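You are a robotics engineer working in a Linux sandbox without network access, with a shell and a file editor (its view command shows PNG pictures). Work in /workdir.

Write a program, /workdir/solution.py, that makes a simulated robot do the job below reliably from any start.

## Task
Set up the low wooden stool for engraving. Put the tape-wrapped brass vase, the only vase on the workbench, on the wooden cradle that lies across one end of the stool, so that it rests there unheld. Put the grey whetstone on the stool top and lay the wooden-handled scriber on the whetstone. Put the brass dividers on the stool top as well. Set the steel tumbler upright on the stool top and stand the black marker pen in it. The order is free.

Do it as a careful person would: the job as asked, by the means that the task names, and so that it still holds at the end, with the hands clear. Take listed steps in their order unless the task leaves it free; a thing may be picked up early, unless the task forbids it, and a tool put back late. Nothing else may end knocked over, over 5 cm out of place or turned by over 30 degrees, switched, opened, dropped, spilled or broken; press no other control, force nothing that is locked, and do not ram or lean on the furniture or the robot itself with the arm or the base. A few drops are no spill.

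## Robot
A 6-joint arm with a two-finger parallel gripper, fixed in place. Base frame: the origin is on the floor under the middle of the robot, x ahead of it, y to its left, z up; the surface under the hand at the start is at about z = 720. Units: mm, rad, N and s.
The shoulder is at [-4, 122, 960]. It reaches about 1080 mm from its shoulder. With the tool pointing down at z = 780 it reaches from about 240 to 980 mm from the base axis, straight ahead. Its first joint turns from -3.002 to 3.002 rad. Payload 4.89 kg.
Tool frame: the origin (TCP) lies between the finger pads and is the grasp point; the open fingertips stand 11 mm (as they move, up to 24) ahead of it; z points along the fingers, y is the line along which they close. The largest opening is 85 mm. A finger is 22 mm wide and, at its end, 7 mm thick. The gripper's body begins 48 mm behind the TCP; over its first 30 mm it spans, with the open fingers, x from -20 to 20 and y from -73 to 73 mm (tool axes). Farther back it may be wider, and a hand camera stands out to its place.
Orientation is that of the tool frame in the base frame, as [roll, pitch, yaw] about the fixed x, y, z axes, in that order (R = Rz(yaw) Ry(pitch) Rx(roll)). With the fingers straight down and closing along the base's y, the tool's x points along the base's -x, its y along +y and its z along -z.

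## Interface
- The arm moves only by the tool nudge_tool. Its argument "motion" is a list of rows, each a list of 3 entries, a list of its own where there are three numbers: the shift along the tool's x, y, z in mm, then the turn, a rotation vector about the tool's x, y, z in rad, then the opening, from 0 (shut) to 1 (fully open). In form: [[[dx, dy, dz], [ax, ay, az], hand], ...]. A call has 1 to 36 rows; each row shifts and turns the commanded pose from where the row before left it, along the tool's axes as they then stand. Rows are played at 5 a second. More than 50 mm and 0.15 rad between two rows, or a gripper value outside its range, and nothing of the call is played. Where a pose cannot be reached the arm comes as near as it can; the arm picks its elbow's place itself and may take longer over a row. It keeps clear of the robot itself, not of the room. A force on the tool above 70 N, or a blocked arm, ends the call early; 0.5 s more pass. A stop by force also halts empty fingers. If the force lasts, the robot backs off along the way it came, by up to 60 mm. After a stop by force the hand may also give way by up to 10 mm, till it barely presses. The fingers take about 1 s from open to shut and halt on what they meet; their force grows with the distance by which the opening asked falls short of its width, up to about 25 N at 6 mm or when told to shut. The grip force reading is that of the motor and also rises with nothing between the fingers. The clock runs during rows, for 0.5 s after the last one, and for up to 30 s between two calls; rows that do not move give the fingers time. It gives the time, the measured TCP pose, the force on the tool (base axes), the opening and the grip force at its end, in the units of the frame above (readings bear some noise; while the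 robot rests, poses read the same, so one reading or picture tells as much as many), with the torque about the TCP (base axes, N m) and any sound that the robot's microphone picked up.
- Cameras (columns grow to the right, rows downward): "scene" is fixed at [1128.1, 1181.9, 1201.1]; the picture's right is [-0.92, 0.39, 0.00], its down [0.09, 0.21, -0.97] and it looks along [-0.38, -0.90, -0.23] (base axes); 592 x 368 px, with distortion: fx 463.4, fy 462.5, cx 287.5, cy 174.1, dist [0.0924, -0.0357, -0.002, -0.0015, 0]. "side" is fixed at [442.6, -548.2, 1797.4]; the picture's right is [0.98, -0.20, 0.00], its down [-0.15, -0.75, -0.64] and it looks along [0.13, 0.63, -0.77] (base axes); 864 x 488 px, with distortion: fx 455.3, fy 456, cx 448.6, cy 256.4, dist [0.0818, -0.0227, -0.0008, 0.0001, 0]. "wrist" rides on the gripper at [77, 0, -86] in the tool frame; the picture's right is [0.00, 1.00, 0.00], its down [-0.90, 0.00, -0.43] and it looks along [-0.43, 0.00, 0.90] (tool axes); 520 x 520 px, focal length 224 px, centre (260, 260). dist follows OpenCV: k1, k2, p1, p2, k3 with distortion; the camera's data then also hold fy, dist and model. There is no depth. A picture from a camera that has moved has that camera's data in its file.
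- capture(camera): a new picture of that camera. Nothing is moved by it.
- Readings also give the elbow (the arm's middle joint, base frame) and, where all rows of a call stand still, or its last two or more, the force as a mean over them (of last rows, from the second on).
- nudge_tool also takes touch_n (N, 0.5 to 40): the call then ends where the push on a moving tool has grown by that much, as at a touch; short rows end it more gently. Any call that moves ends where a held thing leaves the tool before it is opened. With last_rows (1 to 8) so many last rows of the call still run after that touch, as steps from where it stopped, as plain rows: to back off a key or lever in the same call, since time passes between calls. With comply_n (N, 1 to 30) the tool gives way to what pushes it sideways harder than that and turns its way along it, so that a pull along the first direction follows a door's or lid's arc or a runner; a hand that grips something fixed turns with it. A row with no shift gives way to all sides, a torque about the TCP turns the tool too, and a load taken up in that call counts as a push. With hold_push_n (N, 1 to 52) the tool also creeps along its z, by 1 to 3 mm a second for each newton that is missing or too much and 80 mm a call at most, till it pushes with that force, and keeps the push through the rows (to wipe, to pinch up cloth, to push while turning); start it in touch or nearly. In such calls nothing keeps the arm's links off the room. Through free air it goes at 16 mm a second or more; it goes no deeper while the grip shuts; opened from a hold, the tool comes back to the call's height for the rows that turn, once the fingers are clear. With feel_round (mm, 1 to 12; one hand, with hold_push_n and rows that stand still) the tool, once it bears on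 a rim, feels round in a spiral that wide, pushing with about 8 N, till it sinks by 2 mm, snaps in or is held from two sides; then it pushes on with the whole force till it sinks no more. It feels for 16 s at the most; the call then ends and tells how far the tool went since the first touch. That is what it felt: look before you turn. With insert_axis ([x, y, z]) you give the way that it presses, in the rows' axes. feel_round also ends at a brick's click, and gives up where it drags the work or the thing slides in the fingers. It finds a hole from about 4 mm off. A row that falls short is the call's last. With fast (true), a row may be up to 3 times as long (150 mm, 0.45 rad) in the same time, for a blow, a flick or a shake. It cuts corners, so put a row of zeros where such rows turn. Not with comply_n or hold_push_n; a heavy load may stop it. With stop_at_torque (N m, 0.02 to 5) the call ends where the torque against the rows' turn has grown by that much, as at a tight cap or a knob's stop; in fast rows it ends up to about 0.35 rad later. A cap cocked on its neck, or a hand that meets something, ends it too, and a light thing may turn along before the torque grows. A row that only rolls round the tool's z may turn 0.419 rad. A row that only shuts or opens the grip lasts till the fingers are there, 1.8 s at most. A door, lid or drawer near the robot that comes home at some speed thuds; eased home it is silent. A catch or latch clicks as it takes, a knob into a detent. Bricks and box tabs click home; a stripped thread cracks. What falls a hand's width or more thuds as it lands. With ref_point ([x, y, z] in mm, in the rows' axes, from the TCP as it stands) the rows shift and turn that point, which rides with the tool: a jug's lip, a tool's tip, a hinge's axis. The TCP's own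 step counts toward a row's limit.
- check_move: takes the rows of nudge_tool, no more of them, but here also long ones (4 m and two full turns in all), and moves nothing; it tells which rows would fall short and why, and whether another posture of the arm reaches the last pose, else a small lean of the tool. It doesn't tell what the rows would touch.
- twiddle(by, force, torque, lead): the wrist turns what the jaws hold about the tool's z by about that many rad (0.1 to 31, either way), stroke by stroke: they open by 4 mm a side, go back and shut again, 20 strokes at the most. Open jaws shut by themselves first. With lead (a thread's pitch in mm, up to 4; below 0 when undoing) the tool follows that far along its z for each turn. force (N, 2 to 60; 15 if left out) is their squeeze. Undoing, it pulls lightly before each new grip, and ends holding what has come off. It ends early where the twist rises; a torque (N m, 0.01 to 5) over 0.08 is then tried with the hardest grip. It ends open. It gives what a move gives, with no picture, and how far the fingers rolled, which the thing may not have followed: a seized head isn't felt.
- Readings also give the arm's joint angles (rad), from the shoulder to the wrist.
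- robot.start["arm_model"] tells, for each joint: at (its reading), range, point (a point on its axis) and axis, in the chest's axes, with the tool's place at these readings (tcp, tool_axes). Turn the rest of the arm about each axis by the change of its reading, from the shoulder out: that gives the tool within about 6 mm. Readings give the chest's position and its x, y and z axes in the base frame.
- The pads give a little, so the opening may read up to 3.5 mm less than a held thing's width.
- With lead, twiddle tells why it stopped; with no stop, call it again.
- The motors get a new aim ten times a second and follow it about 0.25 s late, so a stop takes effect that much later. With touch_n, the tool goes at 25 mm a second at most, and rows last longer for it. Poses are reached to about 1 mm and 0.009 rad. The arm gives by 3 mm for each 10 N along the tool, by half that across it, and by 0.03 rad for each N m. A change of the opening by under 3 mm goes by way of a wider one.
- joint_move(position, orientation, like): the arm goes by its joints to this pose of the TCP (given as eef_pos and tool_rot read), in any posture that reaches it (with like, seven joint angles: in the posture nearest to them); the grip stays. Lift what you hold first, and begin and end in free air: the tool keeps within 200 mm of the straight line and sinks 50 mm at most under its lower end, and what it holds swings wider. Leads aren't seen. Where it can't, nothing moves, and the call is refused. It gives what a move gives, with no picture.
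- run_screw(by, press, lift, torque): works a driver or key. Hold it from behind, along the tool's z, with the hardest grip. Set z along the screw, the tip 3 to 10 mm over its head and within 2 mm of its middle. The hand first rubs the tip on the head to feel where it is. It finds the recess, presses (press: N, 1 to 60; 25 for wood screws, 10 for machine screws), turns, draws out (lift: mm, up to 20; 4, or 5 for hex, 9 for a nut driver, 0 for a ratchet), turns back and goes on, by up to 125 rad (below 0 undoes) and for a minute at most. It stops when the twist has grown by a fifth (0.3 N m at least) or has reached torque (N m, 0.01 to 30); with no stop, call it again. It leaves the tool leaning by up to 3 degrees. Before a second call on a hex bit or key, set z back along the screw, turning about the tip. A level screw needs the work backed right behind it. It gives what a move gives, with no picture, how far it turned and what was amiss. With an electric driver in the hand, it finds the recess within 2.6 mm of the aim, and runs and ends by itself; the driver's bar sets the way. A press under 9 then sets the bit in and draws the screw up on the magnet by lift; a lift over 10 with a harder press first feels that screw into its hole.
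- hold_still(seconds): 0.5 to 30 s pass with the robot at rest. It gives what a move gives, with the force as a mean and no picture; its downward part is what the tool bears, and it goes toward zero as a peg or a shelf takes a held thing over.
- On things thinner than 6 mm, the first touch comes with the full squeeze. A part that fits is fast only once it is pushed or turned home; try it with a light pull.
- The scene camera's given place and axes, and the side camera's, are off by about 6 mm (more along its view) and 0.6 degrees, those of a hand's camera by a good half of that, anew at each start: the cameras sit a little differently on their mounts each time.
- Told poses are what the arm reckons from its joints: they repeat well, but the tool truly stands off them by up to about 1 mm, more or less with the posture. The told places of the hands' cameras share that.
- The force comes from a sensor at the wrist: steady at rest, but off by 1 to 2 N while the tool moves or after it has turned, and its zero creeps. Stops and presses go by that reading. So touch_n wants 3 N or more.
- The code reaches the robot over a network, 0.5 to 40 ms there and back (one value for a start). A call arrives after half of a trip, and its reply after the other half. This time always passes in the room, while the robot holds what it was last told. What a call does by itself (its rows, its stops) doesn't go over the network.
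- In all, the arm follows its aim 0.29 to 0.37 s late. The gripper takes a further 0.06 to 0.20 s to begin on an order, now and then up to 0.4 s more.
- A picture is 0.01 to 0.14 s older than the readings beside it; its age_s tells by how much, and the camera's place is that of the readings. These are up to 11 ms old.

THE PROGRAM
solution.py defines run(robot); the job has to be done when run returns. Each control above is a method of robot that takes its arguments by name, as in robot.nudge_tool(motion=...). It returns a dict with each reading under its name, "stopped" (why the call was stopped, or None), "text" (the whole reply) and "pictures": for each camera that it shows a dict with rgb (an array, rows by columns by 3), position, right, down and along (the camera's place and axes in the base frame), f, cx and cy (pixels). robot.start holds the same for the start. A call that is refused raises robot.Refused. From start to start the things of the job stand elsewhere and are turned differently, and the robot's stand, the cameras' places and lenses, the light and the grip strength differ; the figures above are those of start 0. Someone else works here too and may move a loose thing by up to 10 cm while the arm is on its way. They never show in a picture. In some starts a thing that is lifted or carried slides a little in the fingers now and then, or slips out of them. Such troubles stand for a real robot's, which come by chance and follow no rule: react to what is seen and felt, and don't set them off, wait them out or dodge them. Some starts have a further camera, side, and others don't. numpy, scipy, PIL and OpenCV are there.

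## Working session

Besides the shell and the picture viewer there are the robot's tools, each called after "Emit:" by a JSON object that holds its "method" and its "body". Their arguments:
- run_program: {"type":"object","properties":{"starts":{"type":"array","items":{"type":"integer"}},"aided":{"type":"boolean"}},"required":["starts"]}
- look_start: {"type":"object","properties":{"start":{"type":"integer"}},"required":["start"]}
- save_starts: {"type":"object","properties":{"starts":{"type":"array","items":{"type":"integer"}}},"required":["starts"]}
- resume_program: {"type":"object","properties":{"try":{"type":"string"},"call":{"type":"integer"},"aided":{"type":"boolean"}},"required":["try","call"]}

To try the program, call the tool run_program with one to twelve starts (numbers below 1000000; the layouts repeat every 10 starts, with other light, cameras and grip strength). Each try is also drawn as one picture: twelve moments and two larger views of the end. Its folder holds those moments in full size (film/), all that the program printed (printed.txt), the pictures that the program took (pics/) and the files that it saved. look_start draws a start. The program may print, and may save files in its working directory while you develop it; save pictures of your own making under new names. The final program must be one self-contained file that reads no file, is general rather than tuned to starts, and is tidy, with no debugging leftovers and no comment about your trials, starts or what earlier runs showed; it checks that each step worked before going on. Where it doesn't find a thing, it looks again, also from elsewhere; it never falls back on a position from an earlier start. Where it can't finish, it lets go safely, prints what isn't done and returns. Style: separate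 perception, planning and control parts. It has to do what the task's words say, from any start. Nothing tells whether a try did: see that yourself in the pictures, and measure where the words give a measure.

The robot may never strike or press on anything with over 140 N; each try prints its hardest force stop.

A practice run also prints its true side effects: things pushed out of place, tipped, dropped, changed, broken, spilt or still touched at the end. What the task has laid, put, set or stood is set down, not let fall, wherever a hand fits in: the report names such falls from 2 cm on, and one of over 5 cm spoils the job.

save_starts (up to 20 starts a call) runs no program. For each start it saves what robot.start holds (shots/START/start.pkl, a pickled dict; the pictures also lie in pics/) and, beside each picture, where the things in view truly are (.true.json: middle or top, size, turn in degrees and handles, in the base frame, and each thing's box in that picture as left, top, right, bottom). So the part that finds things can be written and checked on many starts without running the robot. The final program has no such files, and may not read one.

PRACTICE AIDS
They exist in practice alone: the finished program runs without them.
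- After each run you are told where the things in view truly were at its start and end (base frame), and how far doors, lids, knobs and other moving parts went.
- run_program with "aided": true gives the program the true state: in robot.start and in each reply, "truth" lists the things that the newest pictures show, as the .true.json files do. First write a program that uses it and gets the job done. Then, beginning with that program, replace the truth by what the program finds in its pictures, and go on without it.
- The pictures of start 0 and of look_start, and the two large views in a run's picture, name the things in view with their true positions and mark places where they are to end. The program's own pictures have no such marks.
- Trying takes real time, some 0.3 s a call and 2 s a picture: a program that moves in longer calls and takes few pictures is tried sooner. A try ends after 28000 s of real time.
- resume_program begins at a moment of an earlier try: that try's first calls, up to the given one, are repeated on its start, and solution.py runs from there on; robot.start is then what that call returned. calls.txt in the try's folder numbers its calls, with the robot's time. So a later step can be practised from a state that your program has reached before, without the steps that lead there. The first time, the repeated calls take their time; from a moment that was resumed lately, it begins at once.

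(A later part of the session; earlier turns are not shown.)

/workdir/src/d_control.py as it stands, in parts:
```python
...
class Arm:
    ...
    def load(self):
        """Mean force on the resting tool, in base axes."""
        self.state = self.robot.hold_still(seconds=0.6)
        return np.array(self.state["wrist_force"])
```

```bash
cd /workdir; cat src/c_plan.py src/d_control.py
```

```text
# ======================================================================================
# Planning
# ======================================================================================

SHOULDER = np.array([60.0, 0.0, 960.0])
UPPER_ARM, FOREARM, WRIST_SIDE, WRIST_AHEAD, WRIST_TO_TCP = 425.0, 392.0, 134.0, 100.0, 242.0
JOINT_LOW = np.array([-2.8, -1.3, 0.3, -1.0, 0.3, -2.9])
JOINT_HIGH = np.array([2.8, 1.8, 2.72, 4.6, 2.84, 2.9])
FLANGE = turn("x", -np.pi / 2) @ turn("z", np.pi)
FINGERS_DOWN = turn("y", np.pi)
FULL_OPENING = 85.0
STAND = [(Box((-130, 157), (-220, 128), (0, 797)), np.eye(4)),
         (Lathe([(797, 76), (900, 62), (1030, 62)]), shift(*SHOULDER[:2])),
         (Lathe([(797, 30), (2000, 30)]), shift(-95, -172))]


def arm_frames(joints):
    """Poses of shoulder, elbow, the two wrist joints and the tool, for joint angles (..., 6)."""
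    pan, lift, bend, pitch, swing, roll = np.moveaxis(joints, -1, 0)
    shoulder = shift(*SHOULDER) @ turn("z", pan) @ turn("y", lift)
    elbow = shoulder @ shift(z=UPPER_ARM) @ turn("y", bend)
    wrist = elbow @ shift(z=FOREARM) @ turn("y", -pitch)
    knuckle = wrist @ shift(WRIST_AHEAD, WRIST_SIDE) @ turn("x", -swing)
    return shoulder, elbow, wrist, knuckle, knuckle @ FLANGE @ turn("z", roll) @ shift(z=WRIST_TO_TCP)


def solve_joints(tools):
    """Joint angles for tool poses, elbow up and wrist unflipped, and whether each is in reach."""
    centre = tools[..., :3, 3] - WRIST_TO_TCP * tools[..., :3, 2] - SHOULDER
    span = np.maximum(np.hypot(centre[..., 0], centre[..., 1]), WRIST_SIDE)
    pan = wrap(np.arctan2(centre[..., 1], centre[..., 0]) - np.arcsin(WRIST_SIDE / span))
    local = turn("z", -pan) @ tools
    swing = np.arccos(np.clip(local[..., 1, 2], -1, 1))
    slope = np.arctan2(-local[..., 0, 2], -local[..., 2, 2])
    out = np.sqrt(span ** 2 - WRIST_SIDE ** 2) - WRIST_AHEAD * np.cos(slope)
    rise = centre[..., 2] + WRIST_AHEAD * np.sin(slope)
    bend = np.arccos(np.clip((out ** 2 + rise ** 2 - UPPER_ARM ** 2 - FOREARM ** 2) / (2 * UPPER_ARM * FOREARM), -1, 1))
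    lift = np.arctan2(out, rise) - np.arctan2(FOREARM * np.sin(bend), UPPER_ARM + FOREARM * np.cos(bend))
    pitch = wrap(lift + bend - slope - 1.8) + 1.8
    roll = heading(inverse(turn("y", slope) @ turn("x", -swing) @ FLANGE) @ local)
    joints = np.stack([pan, lift, bend, pitch, swing, roll], -1)
    return joints, (span > WRIST_SIDE + 25) & ((joints > JOINT_LOW) & (joints < JOINT_HIGH)).all(-1)


def balls(start, end, radius, count):
    """A link as a row of spheres (x, y, z, radius)."""
    return np.c_[np.linspace(start, end, count), np.full(count, radius)]


def fingertip_reach(opening):
    """How far the fingertips stand ahead of the TCP."""
    return np.sqrt(57.15 ** 2 - (opening / 2 - 6) ** 2) - 33.15


def finger_balls(opening):
    tip, side = fingertip_reach(opening), opening / 2
    parts = []
    for x, y in itertools.product((-1, 1), repeat=2):
        parts += [balls((7 * x, (side + 4) * y, tip - 4), (7 * x, (side + 7) * y, tip - 38), 4.5, 5),
                  balls((8 * x, (side + 23) * y, tip - 49), (8 * x, (57 + 0.1 * side) * y, tip - 96), 9, 4)]
    return np.vstack(parts)


UPPER_ARM_BALLS = np.vstack([balls((0, 138, 0), (0, 138, UPPER_ARM), 56, 8), balls((0, 0, UPPER_ARM), (0, 70, UPPER_ARM), 60, 2)])
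FOREARM_BALLS = balls((0, 7, 60), (0, 7, FOREARM), 44, 8)
WRIST_BALLS = np.vstack([balls((0, -20, 0), (0, 100, 0), 44, 4), balls((-20, WRIST_SIDE, 0), (70, WRIST_SIDE, 0), 44, 3)])
HAND_BALLS = np.vstack([balls((0, 0, -262), (0, 0, -135), 43, 5), balls((0, -22, -68), (0, 22, -68), 20, 3),
                        balls((0, -24, -95), (0, 24, -95), 22, 3), balls((26, 0, -114), (-26, 0, -114), 14, 2),
                        balls((55, 0, -116), (66, 0, -110), 8, 2), balls((83, -7, -101), (83, 7, -101), 18, 2),
                        *(balls((-47, y, -114), (-47, y, -95), 11, 2) for y in (-8, 8))])


def carried(frames, spheres):
    """Spheres placed by a stack of frames: (poses, spheres, 4)."""
    centres = apply(frames, spheres[:, :3])
    return np.concatenate([centres, np.broadcast_to(spheres[:, 3:], centres.shape[:-1] + (1,))], -1)


def gap_to(solids, spheres, floor=-np.inf):
    """Least distance, for each pose, from its spheres to the solids and to a level floor."""
    gap = (spheres[..., 2] - spheres[..., 3]).min(-1) - floor
    for shape, pose in solids:
        gap = np.minimum(gap, (shape.distance(apply(inverse(pose), spheres[..., :3])) - spheres[..., 3]).min(-1))
    return gap


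def gap_between(first, second):
    apart = np.linalg.norm(first[:, :, None, :3] - second[:, None, :, :3], axis=-1)
    return (apart - first[:, :, None, 3] - second[:, None, :, 3]).min((1, 2))


@dataclass
class Hold:
    """A thing in the hand: its pose in the tool frame, and whether it has to stay upright."""
    name: str
    pose: np.ndarray
    upright: bool = False


class Space:
    """The room that the robot has, with a given opening and load."""
    OWN_MARGIN = 28.0

    def __init__(self, world, opening, hold=None, touching=None):
        """`touching` names the things that fingers and load may meet; with it they may meet the bench too."""
        self.world, self.hold, self.touching = world, hold, touching
        self.fingers = finger_balls(opening)
        if hold:
            hull = apply(hold.pose, SHAPES[hold.name].hull())
            self.fingers = np.vstack([self.fingers, np.c_[hull, np.zeros(len(hull))]])

    def solids(self, without=()):
        without = (*without, self.hold and self.hold.name)
        return [(SHAPES[n], p) for n, p in self.world.poses.items() if n not in without] + self.world.clutter

    def room(self, tools):
        """Clearance at each tool pose; far below zero where the pose is out of reach."""
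        joints, reached = solve_joints(tools)
        room = np.full(len(tools), -1000.0)
        if reached.any():
            room[reached] = self.room_at(joints[reached])
        return room

    def room_at(self, joints):
        shoulder, elbow, wrist, _, tool = arm_frames(joints)
        upper, fore = carried(shoulder, UPPER_ARM_BALLS), carried(elbow, FOREARM_BALLS)
        wrist, hand, fingers = carried(wrist, WRIST_BALLS), carried(tool, HAND_BALLS), carried(tool, self.fingers)
        outer = np.concatenate([wrist, hand, fingers], 1)
        own = np.min([gap_to(STAND, outer), gap_to(STAND[2:], upper), gap_between(outer, upper[:, :8]),
                      gap_between(outer[:, len(WRIST_BALLS) + 3:], fore) + 12], 0)
        body = gap_to(self.solids(), np.concatenate([upper, fore, wrist, hand], 1), self.world.bench)
        if self.touching is None:
            tips = gap_to(self.solids(), fingers, self.world.bench)
        else:
            tips = gap_to(self.solids(self.touching), fingers) + 4
        return np.min([4 * (own - self.OWN_MARGIN), body, tips], 0)


def straight(start, end, count=None):
    """Tool poses on the straight way from one pose to another."""
    rotations = Rotation.from_matrix([start[:3, :3], end[:3, :3]])
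    count = count or 2 + int(max(distance(start, end) / 12, (rotations[0].inv() * rotations[1]).magnitude() / 0.04))
    poses = np.tile(np.eye(4), (count, 1, 1))
    poses[:, :3, :3] = Slerp([0, 1], rotations)(np.linspace(0, 1, count)).as_matrix()
    poses[:, :3, 3] = np.linspace(start[:3, 3], end[:3, 3], count)
    return poses


def sweep(start, end, hold):
    """Tool poses from start to end: all joints move evenly, or, with an upright load, the hand only yaws."""
    first, last = solve_joints(np.array([start, end]))[0]
    count = 3 + int(np.abs(last - first) @ (40, 35, 25, 12, 12, 6))
    poses = arm_frames(np.linspace(first, last, count))[-1]
    if hold and hold.upright:
        wrists = apply(poses, -WRIST_TO_TCP * UP[None])[:, 0]
        by_joints = (last[0] - last[5]) - (first[0] - first[5])
        yaw = by_joints + wrap(heading(end @ inverse(start)) - by_joints)
        poses = turn("z", np.linspace(0, yaw, count)) @ straight(start, turn("z", -yaw) @ end, count)
        poses[:, :3, 3] = wrists + WRIST_TO_TCP * poses[:, :3, 2]
    return poses


def passable(space, poses, margin):
    """Whether a leg keeps the margin (or, near its ends, the room that they have) and no joint jumps."""
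    room = space.room(poses)
    if room.min() < -500 or np.abs(np.diff(solve_joints(poses)[0], axis=0)).max() > 0.35:
        return False
    way = np.r_[0, np.cumsum(np.linalg.norm(np.diff(poses[:, :3, 3], axis=0), axis=1))]
    needed = np.minimum(margin, np.minimum(room[0] + 0.1 * way, room[-1] + 0.1 * (way[-1] - way)) - 3)
    return bool((room >= needed).all())


def route(space, start, goal, margin=30.0):
    """Legs (stacks of tool poses) of a short clear way from start to goal."""
    def raised(pose):
        options = [(0, pose)]
        for height in (60, 130, 210, 300, 400):
            higher = shift(z=height) @ pose
            if not passable(space, straight(pose, higher), margin):
                break
            if space.room(higher[None])[0] >= margin:
                options.append((height, higher))
        return options

    def legs(tops, middle):
        return [leg for leg in (straight(start, tops[0]), *middle, straight(tops[1], goal))
                if not np.allclose(leg[0], leg[-1], atol=1e-3)]

    direct = sweep(start, goal, space.hold)
    if passable(space, direct, margin):
        return [direct]
    pairs = sorted(itertools.product(raised(start), raised(goal)), key=lambda pair: pair[0][0] + pair[1][0])
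    for (_, first), (_, last) in pairs[1:]:
        middle = sweep(first, last, space.hold)
        if passable(space, middle, margin):
            return legs((first, last), [middle])
    chance = np.random.default_rng(0)
    for attempt in range(300):
        (_, first), (_, last) = pairs[chance.integers(len(pairs))]
        between = sweep(first, last, space.hold)
        via = between[int(len(between) * chance.uniform(0.2, 0.8))].copy()
        via[:3, :3] = turn("z", chance.normal(0, 0.5))[:3, :3] @ via[:3, :3]
        via[:3, 3] += chance.normal((0, 0, 60), 50 + attempt / 3)
        if space.room(via[None])[0] >= margin:
            middle = [sweep(first, via, space.hold), sweep(via, last, space.hold)]
            if all(passable(space, leg, margin) for leg in middle):
                return legs((first, last), middle)
    raise Setback("no clear way for the arm")


# ======================================================================================
# Control
# ======================================================================================

class Arm:
    """Plays planned ways on the robot and keeps its latest readings."""
    MAX_ROWS = 36

    def __init__(self, robot):
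        self.robot, self.state = robot, robot.start
        self.order = min(FULL_OPENING, self.state["width"])
        self.aim = self.tool  # the commanded pose, from which rows count; a push can hold the tool off it

    @property
    def tool(self):
        pose = shift(*self.state["eef_pos"])
        pose[:3, :3] = Rotation.from_euler("xyz", self.state["tool_rot"]).as_matrix()
        return pose

    @property
    def width(self):
        return self.state["width"]

    def play(self, poses, **options):
        """One call through these poses; returns why it was stopped, if it was."""
        steps = inverse(np.array([self.aim, *poses[:-1]])) @ np.array(poses)
        turns = Rotation.from_matrix(steps[:, :3, :3]).as_rotvec()
        rows = [[step[:3, 3].tolist(), by.tolist(), self.order / FULL_OPENING] for step, by in zip(steps, turns)]
        try:
            self.state = self.robot.nudge_tool(motion=rows, **options)
        except self.robot.Refused as refusal:
            raise Setback(f"a move was refused: {refusal}") from refusal
        if not np.allclose(steps, np.eye(4)):
            self.aim = self.tool
        return self.state["stopped"]

    def paced(self, leg, pace):
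        """The leg as calls of rows that speed up and slow down gently; pace is 1 for the top speed."""
        rotations = Rotation.from_matrix(leg[:, :3, :3])
        effort = np.maximum(np.linalg.norm(np.diff(leg[:, :3, 3], axis=0), axis=1) / 46,
                            (rotations[:-1].inv() * rotations[1:]).magnitude() / 0.135)
        way = np.r_[0, np.cumsum(effort / pace + 1e-6)]
        bounds = np.linspace(0, way[-1], 2 + int(way[-1] / (self.MAX_ROWS - 4)))
        for begin, end in zip(bounds, bounds[1:]):
            count = int(np.ceil(end - begin)) + 2
            speed = np.minimum(1, np.minimum(np.arange(1, count + 1), np.arange(count, 0, -1)) / 3)
            marks = np.minimum(begin + (end - begin) * np.cumsum(speed) / speed.sum(), way[-1])
            poses = np.tile(np.eye(4), (count, 1, 1))
            poses[:, :3, :3] = Slerp(way, rotations)(marks).as_matrix()
            poses[:, :3, 3] = np.transpose([np.interp(marks, way, leg[:, k, 3]) for k in range(3)])
            yield list(poses)

    def follow(self, legs, pace=1.0):
        calls = [[]]
        for poses in itertools.chain.from_iterable(self.paced(leg, pace) for leg in legs):
            if len(calls[-1]) + len(poses) > self.MAX_ROWS:
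                calls.append([])
            calls[-1] += poses
        for poses in filter(None, calls):
            stopped = self.play(poses)
            if stopped:
                raise Setback(f"a move was stopped: {stopped}")
            if distance(self.tool, poses[-1]) > 8:
                raise Setback("a move fell short")

    def slide(self, goal, pace=0.5):
        self.follow([straight(self.aim, goal)], pace)

    def feel(self, goal, force=4.0, step=4.0):
        """Creep straight towards the goal; True if something was touched on the way."""
        count = int(np.clip(np.ceil(distance(self.aim, goal) / step), 1, self.MAX_ROWS))
        return bool(self.play(straight(self.aim, goal, count + 1)[1:], touch_n=force))

    def grip(self, opening, rows=2):
        self.order = float(np.clip(opening, 0, FULL_OPENING))
        self.play([self.aim] * rows)
        return self.width

    def load(self):
        """Mean force on the resting tool, in base axes."""
        self.state = self.robot.hold_still(seconds=0.6)
        return np.array(self.state["wrist_force"])
```

```bash
cd /workdir; cat dev/ex4.py; cat runs/011_start1/printed.txt | cut -c1-220 | head -80
```

```text
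np.set_printoptions(precision=2,suppress=True,linewidth=220)
import pickle
def truth_poses(things):
    P={}
    for t in things:
        n=t['name'];c=t.get('centre',t.get('top'));y=np.radians(t.get('yaw',0))
        if 'brass vase' in n: P['vase']=shift(c[0],c[1],c[2]-136.5)
        elif 'tumbler' in n: P['tumbler']=shift(c[0],c[1],c[2]-61)
        elif 'stool top' in n: P['stool']=shift(*c)@turn('z',y-np.pi/2)@shift(66)
        elif 'vase cradle' in n: P['cradle']=shift(*c)@turn('z',y-np.pi/2)@shift(-21,-2,19)
        elif 'whetstone' in n: P['whetstone']=shift(*c)@turn('z',y+np.pi/2)
        elif 'scriber' in n: P['scriber']=shift(*c)@turn('z',y)@shift(-2,0,1)
        elif 'brass dividers' in n: P['dividers']=shift(*c)@turn('z',y)
        elif 'marker pen' in n: P['pen']=shift(*c)@turn('z',y+np.pi/2)@shift(5.5)
    return P
def run(robot):
    a=Arm(robot);w=World();w.poses=truth_poses(robot.start['truth']);LOG=[]
    def show(tag):
        r=a.state
        print(tag,r['t'],r['eef_pos'],'F',r['wrist_force'],'w',r['width'],r['grip_force'],(r['stopped'] or '')[:60])
    def look(name,cam='wrist'):
        r=robot.capture(camera=cam)
        LOG.append(dict(r['pictures'][cam],cam=cam,tag=name,tool=a.tool,truth=r['truth'],width=a.width))
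        P=truth_poses(r['truth'])
        for n,p in P.items():
            if n in w.poses and n!=name and distance(p,w.poses[n])>5: print('   MOVED',n,w.poses[n][:3,3],p[:3,3])
        key={'vase':'brass vase','pen':'marker pen','dividers':'brass div'}.get(name,name)
        for t in r['truth']:
            if key in t['name']: print('     ',name,t.get('centre'),t.get('yaw'),t.get('tilt'))
        w.poses.update(P)
    def go(goal,hold=None,pace=1):
        a.follow(route(Space(w,a.width,hold),a.aim,goal),pace)
    def best(stacks,space,cost=0):
        room=np.min([space.room(s) for s in stacks],0);k=np.argmax(np.minimum(room,35)-cost)
        print('  room',room[k].round(),k);return k
    yaws=np.radians(np.arange(-180,180,10))
    def setdown(goal,hold,opening,back,force=3):
        go(shift(z=45)@goal,hold,.6);show('over');look(hold.name)
        a.slide(shift(z=12)@goal,.3);a.feel(shift(z=-8)@goal,force,2);show('touch');look(hold.name)
        a.grip(opening,3);show('open');a.slide(back(a.aim));look(hold.name)
    def vase():
        G=turn('z',yaws)@shift(z=276)@turn('y',-np.radians(55))@FINGERS_DOWN@shift(z=-8)
        for _ in range(3):
            V=w.poses['vase'];P=V@G;pre=P@shift(z=-90)
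            k=best([P,pre,shift(z=60)@P],Space(w,85,touching=('vase',)),8*abs(solve_joints(P)[0][:,0]-np.arctan2(V[1,3],V[0,3])))
            go(pre[k]);look('vase')
            if distance(V,w.poses['vase'])<4:break
            print('   MOVED vase');show('at')
        a.feel(P[k],4,5);show('in');look('vase');f0=a.load();a.grip(0,3);show('shut')
        hold=Hold('vase',inverse(a.tool)@V,True)
        a.slide(shift(z=50)@a.aim,.3);print('weight',a.load()-f0);show('up');look('vase')
        Q=shift(*w.poses['cradle'][:3,3])@G;k=best([shift(z=45)@Q],Space(w,35,hold,touching=('cradle',)),solve_joints(Q)[0][:,2]*-10)
        setdown(Q[k],hold,85,lambda t:t@shift(z=-90))
    def flat(name,target,opening,along,width,tilts=(0,15,-15,25,-25)):
        sup=REST_HEIGHT[name]
        G=np.array([shift(along,0,-sup+1)@turn('y',np.radians(t))@turn('z',f)@FINGERS_DOWN@shift(z=-fingertip_reach(width)-11*abs(np.tan(np.radians(t)))) for t in tilts for f in (0,np.pi)])
        if name=='whetstone': G=shift(z=4)@G
        cost=np.repeat(np.abs(tilts),2)*.4
        a.grip(opening)
        for _ in range(3):
            V=w.poses[name];P=V@G;pre=shift(z=80)@P;sp=Space(w,opening,touching=(name,'stool','whetstone') if name=='scriber' else (name,))
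            k=best([P,pre],sp,cost+abs(solve_joints(P)[0][:,5]))
            go(pre[k]);look(name)
            if distance(V,w.poses[name])<4:break
            print('   MOVED',name);show('at')
        a.slide(shift(z=15)@P[k]);look(name)
        if name=='whetstone': a.feel(P[k])
        else:
            a.feel(shift(z=-10)@P[k],4,2);show('touch');print('   planned',P[k][:3,3]);a.slide(shift(z=fingertip_reach(width)-fingertip_reach(opening)+1)@a.tool);show('back')
        f0=a.load();a.grip(0,3);show('shut');hold=Hold(name,inverse(a.tool)@V)
        a.slide(shift(z=50)@a.aim,.3);print('weight',a.load()-f0);show('up');look(name)
        return hold
    def flatput(name,target,opening,along,width):
        hold=flat(name,target,opening,along,width)
        Q=np.array([target()@turn('z',f)@inverse(hold.pose) for f in (0,np.pi)])
        k=best([Q,shift(z=45)@Q],Space(w,opening,hold,touching=('stool','whetstone')),abs(solve_joints(Q)[0][:,5]))
        setdown(Q[k],hold,width+16,lambda t:shift(z=90)@t)
    def tumbler():
        a.grip(30)
        G=np.array([turn('z',y)@shift(0,38.8,100)@turn('x',-0.08)@turn('y',np.radians(t))@turn('z',f)@FINGERS_DOWN@shift(z=-12) for y in yaws for t in (0,20,-20,30,-30) for f in (0,np.pi)])
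        cost=np.tile(np.repeat([0,20,20,30,30],2),len(yaws))*.3
        for _ in range(3):
            V=w.poses['tumbler'];P=V@G;pre=shift(z=80)@P;q=solve_joints(P)[0]
            k=best([P,pre,shift(z=140)@P],Space(w,30,touching=('tumbler',)),cost+3*abs(q[:,5])+20*np.maximum(0,.8-q[:,2]))
            go(pre[k]);look('tumbler')
            if distance(V,w.poses['tumbler'])<4:break
            print('   MOVED tumbler');show('at')
        a.feel(P[k],4,5);show('in');look('tumbler');f0=a.load();a.grip(0,3);show('shut');hold=Hold('tumbler',inverse(a.tool)@V,True)
        a.slide(shift(z=50)@a.aim,.3);print('weight',a.load()-f0);show('up');look('tumbler')
        Q=w.poses['stool']@shift(-10,10)@turn('z',yaws)@inverse(hold.pose)
        k=best([Q,shift(z=90)@Q],Space(w,30,hold,touching=('stool',)),3*abs(solve_joints(Q)[0][:,5]))
        setdown(Q[k],hold,24,lambda t:shift(z=90)@t)
    def pen():
        hold=flat('pen',None,40,PEN_HALF-22,14,(45,))
        Q=np.array([w.poses['tumbler']@turn('z',y)@shift(-14,0,TUMBLER_FLOOR+2)@turn('y',np.radians(-90+16))@turn('x',f)@shift(PEN_HALF)@inverse(hold.pose) for y in yaws for f in (np.pi,)])
        print('tool z',Q[18,:3,2],inverse(w.poses['tumbler'])@Q[18])
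        k=best([Q,shift(z=140)@Q],Space(w,30,hold,touching=('tumbler',)),3*abs(solve_joints(Q)[0][:,5]))
        go(shift(z=140)@Q[k],hold,.6);show('over');look('pen')
        a.slide(shift(z=40)@Q[k],.3);a.feel(shift(z=-3)@Q[k],3,2);show('touch');print('   planned',Q[k][:3,3]);look('pen')
        a.grip(24,3);show('open');a.slide(shift(z=100)@a.tool,.3);look('pen');look('tumbler')
    S=lambda *p:(lambda:w.poses['stool']@shift(*p))
    for f in (vase,lambda:flatput('whetstone',S(-135,50,12.5),80,0,52),lambda:flatput('scriber',lambda:w.poses['whetstone']@shift(z=18.5),36,-12,11),lambda:flatput('dividers',S(-80,-75,4),50,-22,19),tumbler,pen):
        print('-----')
        try: f()
        except Setback as e:
            print('SETBACK',e,a.state['text'][-300:]);show('at');a.load();look('vase','scene');print([(t['name'][:12],t.get('centre'),t.get('tilt')) for t in LOG[-1]['truth']]);a.grip(60);a.slide(shift(z=50)@a.aim)
    pickle.dump(LOG,open('log.pkl','wb'))
-----
  room 43.0 6
      vase [417.0, 120.0, 856.0] -22.0 0
in 9.0 [420.7, 125.5, 1000.2] F [-0.1, -0.3, 0.1] w 85.1 0.1 
      vase [417.0, 120.0, 856.0] -22.0 0
shut 12.4 [420.5, 125.5, 1003.3] F [-2.1, -3.3, 11.7] w 33.1 33.8 
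weight [-0.1  0.1 -6. ]
up 15.4 [420.2, 125.9, 1049.4] F [-0.5, 0.0, -5.9] w 32.7 33.7 
      vase [418.0, 123.0, 903.0] -22.0 1
  room 78.0 19
SETBACK a move was stopped: stopped in row 13: the held thing left the tool; the commanded pose is now the measured one 14, 2.669]
elbow: [164.9, 42.8, 1370.0]
joints allow a turn about the tool's z of: [0.349, -5.585]
chest position: [0.1, 0.1, 960.0]
chest axes: [[1.0, 0.0, 0.0], [0.0, 1.0, 0.0], [0.0, 0.0, 1.0]]
heard: thud
stopped in row 13: the held thing left the tool; the commanded pose is now the measured one
at 19.2 [419.5, 125.0, 1339.1] F [0.7, 0.2, -0.5] w 0.0 27.3 stopped in row 13: the held thing left the tool; the command
      vase [505.0, 318.0, 780.0] -24.0 88
[('tape-wrapped', [505.0, 318.0, 780.0], 88), ('wooden vase ', [949.0, 207.0, 994.0], 0), ('whetstone', [402.0, 364.0, 732.0], 0), ('stool top', None, None), ('engraving sc', [803.0, 262.0, 980.0], 2), ('brass divide', [
-----
  room 18.0 4
      whetstone [402.0, 364.0, 732.0] -94.0 0
      whetstone [402.0, 364.0, 732.0] -94.0 0
shut 37.1 [396.1, 364.3, 747.1] F [0.5, 0.0, -0.5] w 52.1 33.3 
weight [ 0.3 -0.2 -4.3]
up 40.1 [395.9, 364.4, 797.0] F [-0.1, -0.4, -4.1] w 52.1 32.8 
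      whetstone [402.0, 364.0, 782.0] -94.0 0
  room 56.0 0
over 52.8 [634.1, 245.9, 1048.1] F [0.2, 0.5, -3.0] w 52.1 33.0 
      whetstone [640.0, 246.0, 1033.0] -89.0 0
touch 56.8 [635.5, 246.1, 1002.0] F [-0.9, -0.1, -3.2] w 52.1 33.3 stopped in row 9: the force on the tool changed by as much a
      whetstone [641.0, 246.0, 987.0] -89.0 0
open 58.5 [635.6, 246.2, 1002.0] F [-0.1, 0.0, 0.1] w 68.4 0.1 
      whetstone [642.0, 246.0, 987.0] -90.0 0
-----
  room 32.0 1
      scriber [803.0, 262.0, 980.0] -170.0 2
      scriber [803.0, 262.0, 980.0] -170.0 2
touch 69.0 [816.3, 264.0, 997.3] F [0.0, 0.1, 1.1] w 36.5 0.2 stopped in row 12: the force on the tool changed by as much 
   planned [ 816.79  264.43 1000.  ]
back 70.2 [816.2, 264.2, 999.2] F [0.0, 0.3, -0.6] w 36.5 0.1 
shut 73.2 [816.2, 264.2, 999.1] F [0.1, -0.4, -0.7] w 12.2 33.8 
weight [ 0.3 -0.5 -1. ]
up 76.3 [816.1, 264.0, 1049.5] F [0.3, -0.1, -1.4] w 12.2 33.8 
      scriber [803.0, 261.0, 1030.0] -170.0 2
  room 72.0 1
over 78.8 [654.0, 246.0, 1068.9] F [0.6, 0.1, -0.5] w 12.2 33.6 
      scriber [640.0, 246.0, 1050.0] -180.0 2
touch 82.8 [653.4, 246.0, 1024.2] F [0.2, -0.1, 0.0] w 12.2 33.5 stopped in row 9: the force on the tool changed by as much a
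      scriber [640.0, 246.0, 1005.0] -180.0 2
open 84.5 [653.5, 246.0, 1024.2] F [0.7, -0.2, 0.5] w 27.7 0.1 
      scriber [640.0, 246.0, 1005.0] -180.0 2
-----
  room 62.0 0
      dividers [276.0, 237.0, 724.0] 3.0 0
      dividers [276.0, 237.0, 724.0] 3.0 0
touch 97.7 [253.6, 236.1, 740.8] F [0.3, -0.5, 0.6] w 50.5 0.1 stopped in row 12: the force on the tool changed by as much 
   planned [254.03 235.85 744.89]
back 99.0 [253.4, 236.1, 744.9] F [1.2, -0.3, -0.8] w 50.5 0.0 
shut 102.2 [253.5, 236.1, 745.0] F [0.3, 0.1, -0.1] w 18.2 33.6 
weight [-0.3 -0.6 -0.5]
up 105.2 [253.3, 235.8, 795.1] F [0.5, -0.6, -1.7] w 18.2 33.7 
      dividers [276.0, 237.0, 774.0] 3.0 0
  room 66.0 0
over 115.8 [674.3, 121.3, 1045.1] F [0.1, -0.5, -0.9] w 18.2 33.8 
      dividers [694.0, 121.0, 1023.0] 1.0 2
touch 119.6 [673.7, 121.0, 1000.9] F [0.5, -0.4, 0.3] w 18.2 33.9 stopped in row 8: the force on the tool changed by as much a
      dividers [693.0, 121.0, 979.0] 1.0 1
open 121.2 [673.7, 121.0, 1001.0] F [0.2, -0.3, 0.4] w 35.3 0.1 
      dividers [693.0, 121.0, 979.0] 1.0 0
-----
  room 34.0 33
      tumbler [543.0, 864.0, 781.0] -93.0 0
in 133.8 [559.4, 827.5, 831.9] F [0.4, 0.3, 0.1] w 30.0 0.0 
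      tumbler [543.0, 864.0, 781.0] -93.0 0
shut 136.8 [559.4, 827.7, 832.5] F [-0.5, 1.0, 2.2] w 6.8 33.0 
weight [ 0.3 -0.4 -1.6]
up 139.8 [559.5, 827.5, 881.6] F [0.0, -0.1, -1.2] w 6.8 33.9 
      tumbler [545.0, 860.0, 830.0] -91.0 1
```

View /workdir/start0/pics/000_side.png

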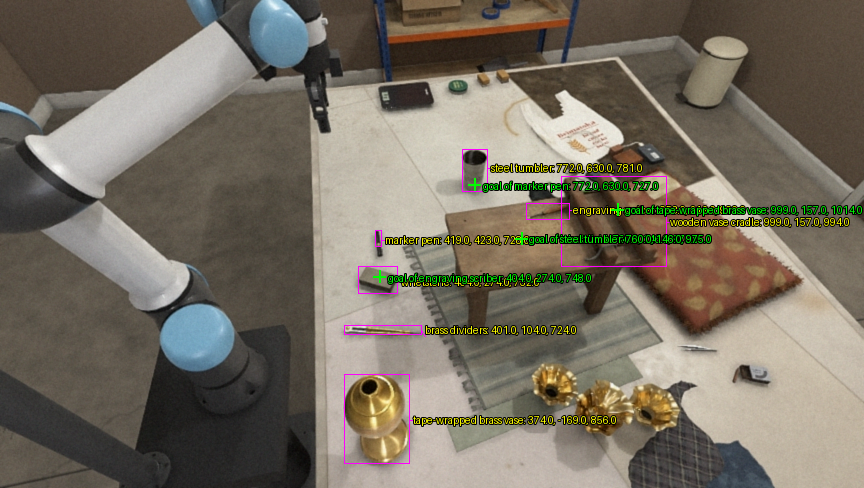

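```bash
cd /workdir; cat dev/mont.py dev/cal0.py; ls shots/0 shots/0/pics; sed -n 80,140p runs/011_start1/printed.txt | cut -c1-250; ls runs/011_start1
```

```text
import cv2,numpy as np,sys
def mont(ims,cols,w=None):
    if w: ims=[cv2.resize(i,(w,int(i.shape[0]*w/i.shape[1])),interpolation=cv2.INTER_AREA if w<i.shape[1] else cv2.INTER_CUBIC) for i in ims]
    H=max(i.shape[0] for i in ims);W=max(i.shape[1] for i in ims)
    rows=(len(ims)+cols-1)//cols
    o=np.zeros((rows*H,cols*W,3),np.uint8)
    for k,i in enumerate(ims): o[k//cols*H:k//cols*H+i.shape[0],k%cols*W:k%cols*W+i.shape[1]]=i
    return o
if __name__=='__main__':
    out,cols,w=sys.argv[1],int(sys.argv[2]),int(sys.argv[3])
    ims=[]
    for f in sys.argv[4:]:
        i=cv2.imread(f); cv2.putText(i,'/'.join(f.split('/')[-3:]).replace('pics/',''),(4,14),0,0.45,(0,255,255),1); ims.append(i)
    cv2.imwrite(out,mont(ims,cols,w or None))
import sys,pickle,time;sys.path.insert(0,'dev')
from base0 import *
from scipy.optimize import least_squares
def cam(d,x=np.zeros(6)):
    R=np.array([d['right'],d['down'],d['along']],float).T
    u,_,vt=np.linalg.svd(R);R=u@vt
    return np.array(d['position'])+R@x[:3],R@Rot.from_rotvec(x[3:]*1e-3).as_matrix()
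def calib(L,c0=259.5):
    sift=cv2.SIFT_create(1200,contrastThreshold=0.02);F=[]
    for d in L:
        g=cv2.cvtColor(d['rgb'],cv2.COLOR_RGB2GRAY);m=np.zeros_like(g);m[:300]=255
        k,de=sift.detectAndCompute(g,m);F.append((np.array([p.pt for p in k])-0.25,de))
    I=[];J=[];A=[];Bv=[]
    for i in range(len(L)):
        for j in range(i):
            ms=cv2.BFMatcher().knnMatch(F[i][1],F[j][1],k=2)
            ms=[m for m,n in ms if m.distance<0.7*n.distance]
            for m in ms:
                I.append(i);J.append(j);A.append(F[i][0][m.queryIdx]);Bv.append(F[j][0][m.trainIdx])
    I,J=np.array(I),np.array(J);f=L[0]['f']
    A=np.c_[(np.array(A)-c0)/f,np.ones(len(I))];Bv=np.c_[(np.array(Bv)-c0)/f,np.ones(len(I))]
    def res(x):
        C=[cam(d,x) for d in L];P=np.array([c[0] for c in C]);R=np.array([c[1] for c in C])
        a=np.einsum('nij,nj->ni',R[I],A);b=np.einsum('nij,nj->ni',R[J],Bv);t=P[J]-P[I]
        na=np.einsum('nji,nj->ni',R[I],np.cross(b,t));nb=np.einsum('nji,nj->ni',R[J],np.cross(t,a))
        return f*(np.cross(t,a)*b).sum(1)/np.sqrt((na[:,:2]**2).sum(1)+(nb[:,:2]**2).sum(1))
    ok=abs(res(np.zeros(6)))<8
    s=least_squares(lambda x:np.r_[res(x)[ok],x[:3]/4,x[3:]/7],np.zeros(6),loss='cauchy',f_scale=0.5)
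    r=res(s.x)[ok]
    print(len(I),ok.sum(),s.x,np.median(abs(res(np.zeros(6))[ok])),np.median(abs(r)),np.sqrt(np.diag(np.linalg.inv(s.jac.T@s.jac)))*0.4)
    return s.x
def proj(d,x,P):
    p,R=cam(d,x);c=(P-p)@R
    return c[...,:2]/c[...,2:]*d['f']+259.5
def ortho(d,x,o,u,v,nu,nv,res):
    g=np.asarray(o)+(np.arange(nu)-(nu-1)/2)[None,:,None]*res*np.asarray(u)+(np.arange(nv)-(nv-1)/2)[:,None,None]*res*np.asarray(v)
    m=proj(d,x,g).astype(np.float32)
    im=cv2.remap(d['rgb'][...,::-1],m[...,0],m[...,1],cv2.INTER_CUBIC).copy()
    for k in range(-400,401,10):
        a=int(round((nu-1)/2+k/res));b=int(round((nv-1)/2+k/res));l=12 if k%50==0 else 5
        cv2.line(im,(a,0),(a,l),(0,255,0));cv2.line(im,(0,b),(l,b),(0,255,0))
        if k%50==0: cv2.putText(im,str(k),(a-8,24),0,.35,(0,255,0));cv2.putText(im,str(k),(14,b+4),0,.35,(0,255,0))
        for k2 in range(-400,401,10):
            cv2.circle(im,(a,int(round((nv-1)/2+k2/res))),1 if k%50==0 and k2%50==0 else 0,(255,255,0),-1)
    return im
if __name__=='__main__':
    L=pickle.load(open('runs/002_start0/log.pkl','rb'))
    t=time.time();x=calib(L);print(time.time()-t);calib(L[::2]);calib(L[1::2]);calib(L,260)
    D={d['tag']:d for d in L}
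    def ax(deg): a=np.radians(deg);return [np.cos(a),np.sin(a),0],[np.sin(a),-np.cos(a),0]
    from mont import mont
    ims=[ortho(D['pen2'],x,[419,423,728],*ax(90),800,240,.3),ortho(D['scriber'],x,[853,212,981],*ax(-170),800,240,.3),ortho(D['stone'],x,[401,104,726],*ax(-16),800,240,.3),ortho(D['stone'],x,[404,274,745],*ax(59+90),800,240,.3)]
    a=mont(ims,2)
    b=mont([ortho(D['stool'],x,[830,146,975],*ax(0),800,500,.7),ortho(D['cradle'],x,[999,157,1013],*ax(90),800,500,.4)],2)
    cv2.imwrite('tmp/a.png',np.vstack([a,b]))
    np.save('tmp/x0.npy',x)
shots/0:
pics
start.pkl

shots/0/pics:
000_scene.json
000_scene.png
000_scene.true.json
000_side.json
000_side.png
000_side.true.json
000_wrist.json
000_wrist.png
000_wrist.true.json
      tumbler [545.0, 860.0, 830.0] -91.0 1
  room 38.0 15
over 147.9 [761.9, 167.2, 1133.6] F [0.9, -1.4, -0.5] w 6.8 33.7 
      tumbler [765.0, 203.0, 1082.0] -121.0 1
touch 152.0 [761.8, 166.5, 1087.7] F [-0.4, 0.6, 0.2] w 6.8 33.4 stopped in row 9: the force on the tool changed by as much a
      tumbler [765.0, 203.0, 1036.0] -121.0 1
open 153.7 [761.8, 166.5, 1087.7] F [-0.3, 0.6, 0.0] w 23.9 0.1 
      tumbler [765.0, 202.0, 1036.0] -122.0 0
-----
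  room 28.0 0
      pen [369.0, 473.0, 728.0] -180.0 89
      pen [369.0, 473.0, 728.0] -180.0 89
touch 167.7 [368.5, 411.6, 743.1] F [-0.3, -0.3, 0.5] w 39.9 0.0 stopped in row 12: the force on the tool changed by as much 
   planned [369.   411.26 746.24]
back 169.0 [368.6, 411.6, 746.0] F [-0.4, 0.0, -0.2] w 39.9 0.1 
shut 172.0 [368.6, 411.6, 746.0] F [0.3, 0.0, -0.1] w 17.5 33.4 
weight [ 0.2 -0.7 -1.4]
up 175.0 [368.7, 411.3, 795.7] F [0.0, -0.8, -1.6] w 17.5 33.9 
      pen [369.0, 473.0, 777.0] -180.0 89
tool z [-0.87 -0.01 -0.49] [[  0.49   0.01  -0.87  33.46]
 [  0.    -1.    -0.01   0.4 ]
 [ -0.87   0.    -0.49 109.2 ]
 [  0.     0.     0.     1.  ]]
  room 11.0 0
over 186.6 [731.6, 202.7, 1224.1] F [2.1, -1.1, -3.1] w 17.5 33.1 
      pen [767.0, 203.0, 1170.0] -23.0 17
touch 192.3 [731.9, 201.4, 1106.1] F [-0.4, -0.1, -0.8] w 17.5 34.3 stopped in row 12: the force on the tool changed by as much 
   planned [ 731.54  201.6  1084.2 ]
      pen [767.0, 202.0, 1052.0] -24.0 17
open 194.0 [731.8, 201.4, 1106.5] F [0.0, 0.3, 0.4] w 24.3 0.6 
      pen [755.0, 201.0, 1025.0] -25.0 19
      tumbler [765.0, 202.0, 1036.0] -122.0 0
calls.txt
film
film.png
log.pkl
pics
printed.txt
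solution.py
```

```bash
cd /workdir; python dev/mont.py tmp/a.png 4 400 shots/{0,1,2,3,4,15,6,7,8,9,10,11}/pics/000_wrist.png; python - <<'E'
import pickle,json,numpy as np
for s in [0,1,2,3,4,15,6,7,8,9,10,11]:
    d=pickle.load(open(f'shots/{s}/start.pkl','rb'))
    print(s,d['eef_pos'],d['tool_rot'],list(d['pictures']),[round(x) for x in d['pictures']['scene']['position']],[round(x) for x in d['pictures']['side']['position']])
    T={}
    for c in ('scene','side','wrist'):
        j=json.load(open(f'shots/{s}/pics/000_{c}.true.json'))
        for t in (j if isinstance(j,list) else j.get('things',j)):
            T[t['name']]=t
    print('    ',[(n[:10],t.get('centre',t.get('top')),t.get('yaw')) for n,t in T.items()])
print(d.keys(), {k:(v if k!='rgb' else v.shape) for k,v in d['pictures']['side'].items()}, {k:(v if k!='rgb' else v.shape) for k,v in d['pictures']['wrist'].items()})
E
```

```text
0 [360.4, 308.7, 1259.2] [-3.142, 0.0, 3.142] ['scene', 'wrist', 'side'] [1128, 1182, 1201] [443, -548, 1797]
     [('tape-wrapp', [374.0, -169.0, 856.0], -136.0), ('wooden vas', [999.0, 157.0, 994.0], 90.0), ('whetstone', [404.0, 274.0, 732.0], 59.0), ('stool top', [760.0, 146.0, 975.0], 90.0), ('engraving ', [853.0, 212.0, 980.0], -170.0), ('brass divi', [401.0, 104.0, 724.0], -16.0), ('steel tumb', [772.0, 630.0, 781.0], -57.0), ('marker pen', [419.0, 423.0, 728.0], -180.0)]
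1 [173.2, 347.6, 1309.1] [-3.14, 0.0, -3.142] ['scene', 'wrist', 'side'] [848, 1427, 1306] [1118, 22, 1829]
     [('tape-wrapp', [417.0, 120.0, 856.0], -22.0), ('wooden vas', [949.0, 207.0, 994.0], 90.0), ('whetstone', [402.0, 364.0, 732.0], -94.0), ('stool top', [710.0, 196.0, 975.0], 90.0), ('engraving ', [803.0, 262.0, 980.0], -170.0), ('brass divi', [276.0, 237.0, 724.0], 3.0), ('steel tumb', [543.0, 864.0, 781.0], -93.0), ('marker pen', [369.0, 473.0, 728.0], -180.0)]
2 [431.2, 105.8, 1259.2] [-3.142, 0.0, 3.142] ['scene', 'wrist', 'side'] [-245, 1304, 1344] [1077, -64, 1606]
     [('tape-wrapp', [377.0, 13.0, 856.0], 61.0), ('wooden vas', [807.0, 606.0, 994.0], 135.0), ('whetstone', [110.0, 445.0, 732.0], 95.0), ('stool top', [646.0, 428.0, 975.0], 135.0), ('engraving ', [666.0, 541.0, 980.0], -125.0), ('brass divi', [413.0, 232.0, 726.0], 100.0), ('steel tumb', [80.0, 709.0, 781.0], 118.0), ('marker pen', [209.0, 383.0, 728.0], -135.0)]
3 [183.5, 341.7, 1314.5] [3.141, 0.002, -3.141] ['scene', 'wrist', 'side'] [1272, 1371, 1390] [247, 962, 1714]
     [('tape-wrapp', [346.0, -24.0, 856.0], -97.0), ('wooden vas', [949.0, 207.0, 994.0], 90.0), ('whetstone', [264.0, 512.0, 732.0], -140.0), ('stool top', [710.0, 196.0, 975.0], 90.0), ('engraving ', [803.0, 262.0, 980.0], -170.0), ('brass divi', [237.0, 221.0, 724.0], -78.0), ('steel tumb', [664.0, 624.0, 781.0], -161.0), ('marker pen', [369.0, 473.0, 728.0], -180.0)]
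4 [343.6, 180.4, 1287.2] [3.141, 0.002, -3.14] ['scene', 'wrist', 'side'] [558, 1162, 1333] [840, -560, 1663]
     [('tape-wrapp', [459.0, -156.0, 856.0], 114.0), ('wooden vas', [999.0, 208.0, 994.0], 90.0), ('whetstone', [340.0, 458.0, 732.0], 103.0), ('stool top', [760.0, 196.0, 975.0], 90.0), ('engraving ', [853.0, 262.0, 980.0], -170.0), ('brass divi', [366.0, 127.0, 724.0], -18.0), ('steel tumb', [705.0, 586.0, 781.0], -157.0), ('marker pen', [419.0, 473.0, 728.0], -180.0)]
15 [129.3, 365.9, 1348.2] [-3.141, 0.0, 3.141] ['scene', 'wrist', 'side'] [1616, 1052, 1571] [606, -437, 1660]
     [('tape-wrapp', [270.0, 268.0, 856.0], 148.0), ('wooden vas', [949.0, 207.0, 994.0], 90.0), ('whetstone', [384.0, 594.0, 732.0], -95.0), ('stool top', [710.0, 196.0, 975.0], 90.0), ('engraving ', [803.0, 262.0, 980.0], -170.0), ('brass divi', [394.0, 281.0, 724.0], 87.0), ('steel tumb', [596.0, 648.0, 781.0], 0.0), ('marker pen', [369.0, 473.0, 728.0], 180.0)]
6 [380.2, -79.2, 1289.5] [-3.141, 0.002, 3.141] ['scene', 'wrist', 'side'] [1071, 876, 1363] [27, 875, 1894]
     [('tape-wrapp', [438.0, -137.0, 856.0], 174.0), ('wooden vas', [999.0, -142.0, 994.0], 90.0), ('whetstone', [442.0, -5.0, 732.0], -41.0), ('stool top', [760.0, -154.0, 975.0], 90.0), ('engraving ', [853.0, -88.0, 980.0], -170.0), ('brass divi', [416.0, -349.0, 724.0], -76.0), ('steel tumb', [674.0, 450.0, 781.0], 94.0), ('marker pen', [419.0, 123.0, 728.0], -180.0)]
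7 [443.8, 76.7, 1259.7] [-3.14, 0.004, -3.141] ['scene', 'wrist', 'side'] [-267, 827, 1415] [383, 1096, 1707]
     [('tape-wrapp', [315.0, 84.0, 856.0], 90.0), ('wooden vas', [949.0, 207.0, 994.0], 90.0), ('whetstone', [337.0, 325.0, 732.0], 65.0), ('stool top', [710.0, 196.0, 975.0], 90.0), ('engraving ', [803.0, 262.0, 980.0], -170.0), ('brass divi', [289.0, 210.0, 724.0], -171.0), ('steel tumb', [615.0, 662.0, 781.0], -149.0), ('marker pen', [369.0, 473.0, 728.0], -180.0)]
8 [344.9, 325.6, 1259.1] [-3.141, 0.001, -3.14] ['scene', 'wrist', 'side'] [786, 1261, 1367] [13, 586, 1783]
     [('tape-wrapp', [452.0, 11.0, 856.0], 45.0), ('wooden vas', [999.0, 258.0, 994.0], 90.0), ('whetstone', [380.0, 261.0, 732.0], -166.0), ('stool top', [760.0, 246.0, 975.0], 90.0), ('engraving ', [853.0, 312.0, 980.0], -170.0), ('brass divi', [269.0, 222.0, 724.0], 115.0), ('steel tumb', [455.0, 687.0, 781.0], 38.0), ('marker pen', [419.0, 523.0, 728.0], -180.0)]
9 [98.5, 375.4, 1259.7] [3.14, -0.002, 3.14] ['scene', 'wrist', 'side'] [295, 1313, 1447] [1309, 242, 1841]
     [('tape-wrapp', [344.0, -118.0, 856.0], 64.0), ('wooden vas', [949.0, 208.0, 994.0], 90.0), ('whetstone', [269.0, 232.0, 732.0], 97.0), ('stool top', [710.0, 196.0, 975.0], 90.0), ('engraving ', [803.0, 262.0, 980.0], -170.0), ('brass divi', [233.0, 391.0, 724.0], -67.0), ('steel tumb', [437.0, 792.0, 781.0], -123.0), ('marker pen', [369.0, 473.0, 728.0], -180.0)]
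10 [362.2, 139.4, 1319.1] [-3.141, 0.0, 3.141] ['scene', 'wrist', 'side'] [758, 1580, 1526] [1221, -156, 1875]
     [('tape-wrapp', [374.0, -169.0, 856.0], -136.0), ('wooden vas', [999.0, 158.0, 994.0], 90.0), ('whetstone', [404.0, 274.0, 732.0], 59.0), ('stool top', [760.0, 146.0, 975.0], 90.0), ('engraving ', [853.0, 212.0, 980.0], -170.0), ('brass divi', [401.0, 105.0, 724.0], -16.0), ('steel tumb', [772.0, 630.0, 781.0], -57.0), ('marker pen', [419.0, 423.0, 728.0], -180.0)]
11 [244.2, 301.6, 1313.0] [-3.141, 0.0, -3.141] ['scene', 'wrist', 'side'] [124, 1291, 1426] [76, 775, 1869]
     [('tape-wrapp', [417.0, 120.0, 856.0], -22.0), ('wooden vas', [949.0, 208.0, 994.0], 90.0), ('whetstone', [402.0, 364.0, 732.0], -93.0), ('stool top', [710.0, 196.0, 975.0], 90.0), ('engraving ', [803.0, 262.0, 980.0], -170.0), ('brass divi', [276.0, 237.0, 724.0], 3.0), ('steel tumb', [543.0, 864.0, 781.0], -92.0), ('marker pen', [369.0, 473.0, 728.0], -180.0)]
dict_keys(['stopped', 'text', 't', 'eef_pos', 'tool_rot', 'wrist_force', 'moment', 'width', 'grip_force', 'joint angles', 'elbow', 'chest position', 'chest axes', 'pictures', 'arm_model']) {'position': array([  75.9,  774.8, 1869.3]), 'right': array([-0.655 , -0.7556,  0.    ]), 'down': array([-0.6185,  0.5361, -0.5745]), 'along': array([ 0.4341, -0.3763, -0.8185]), 'f': 474.8, 'cx': 448.6, 'cy': 256.4, 'fy': 475.6, 'dist': array([ 0.0818, -0.0227, -0.0008,  0.0001,  0.    ]), 'model': 'radial', 'age_s': 0.029, 'rgb': (488, 864, 3)} {'position': array([ 167.1,  302.3, 1399.4]), 'right': array([-1.e-03,  1.e+00, -3.e-04]), 'down': array([0.9035, 0.0011, 0.4287]), 'along': array([ 4.287e-01,  1.000e-04, -9.035e-01]), 'f': 224.3, 'cx': 260.0, 'cy': 260.0, 'age_s': 0.017, 'rgb': (520, 520, 3)}
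```

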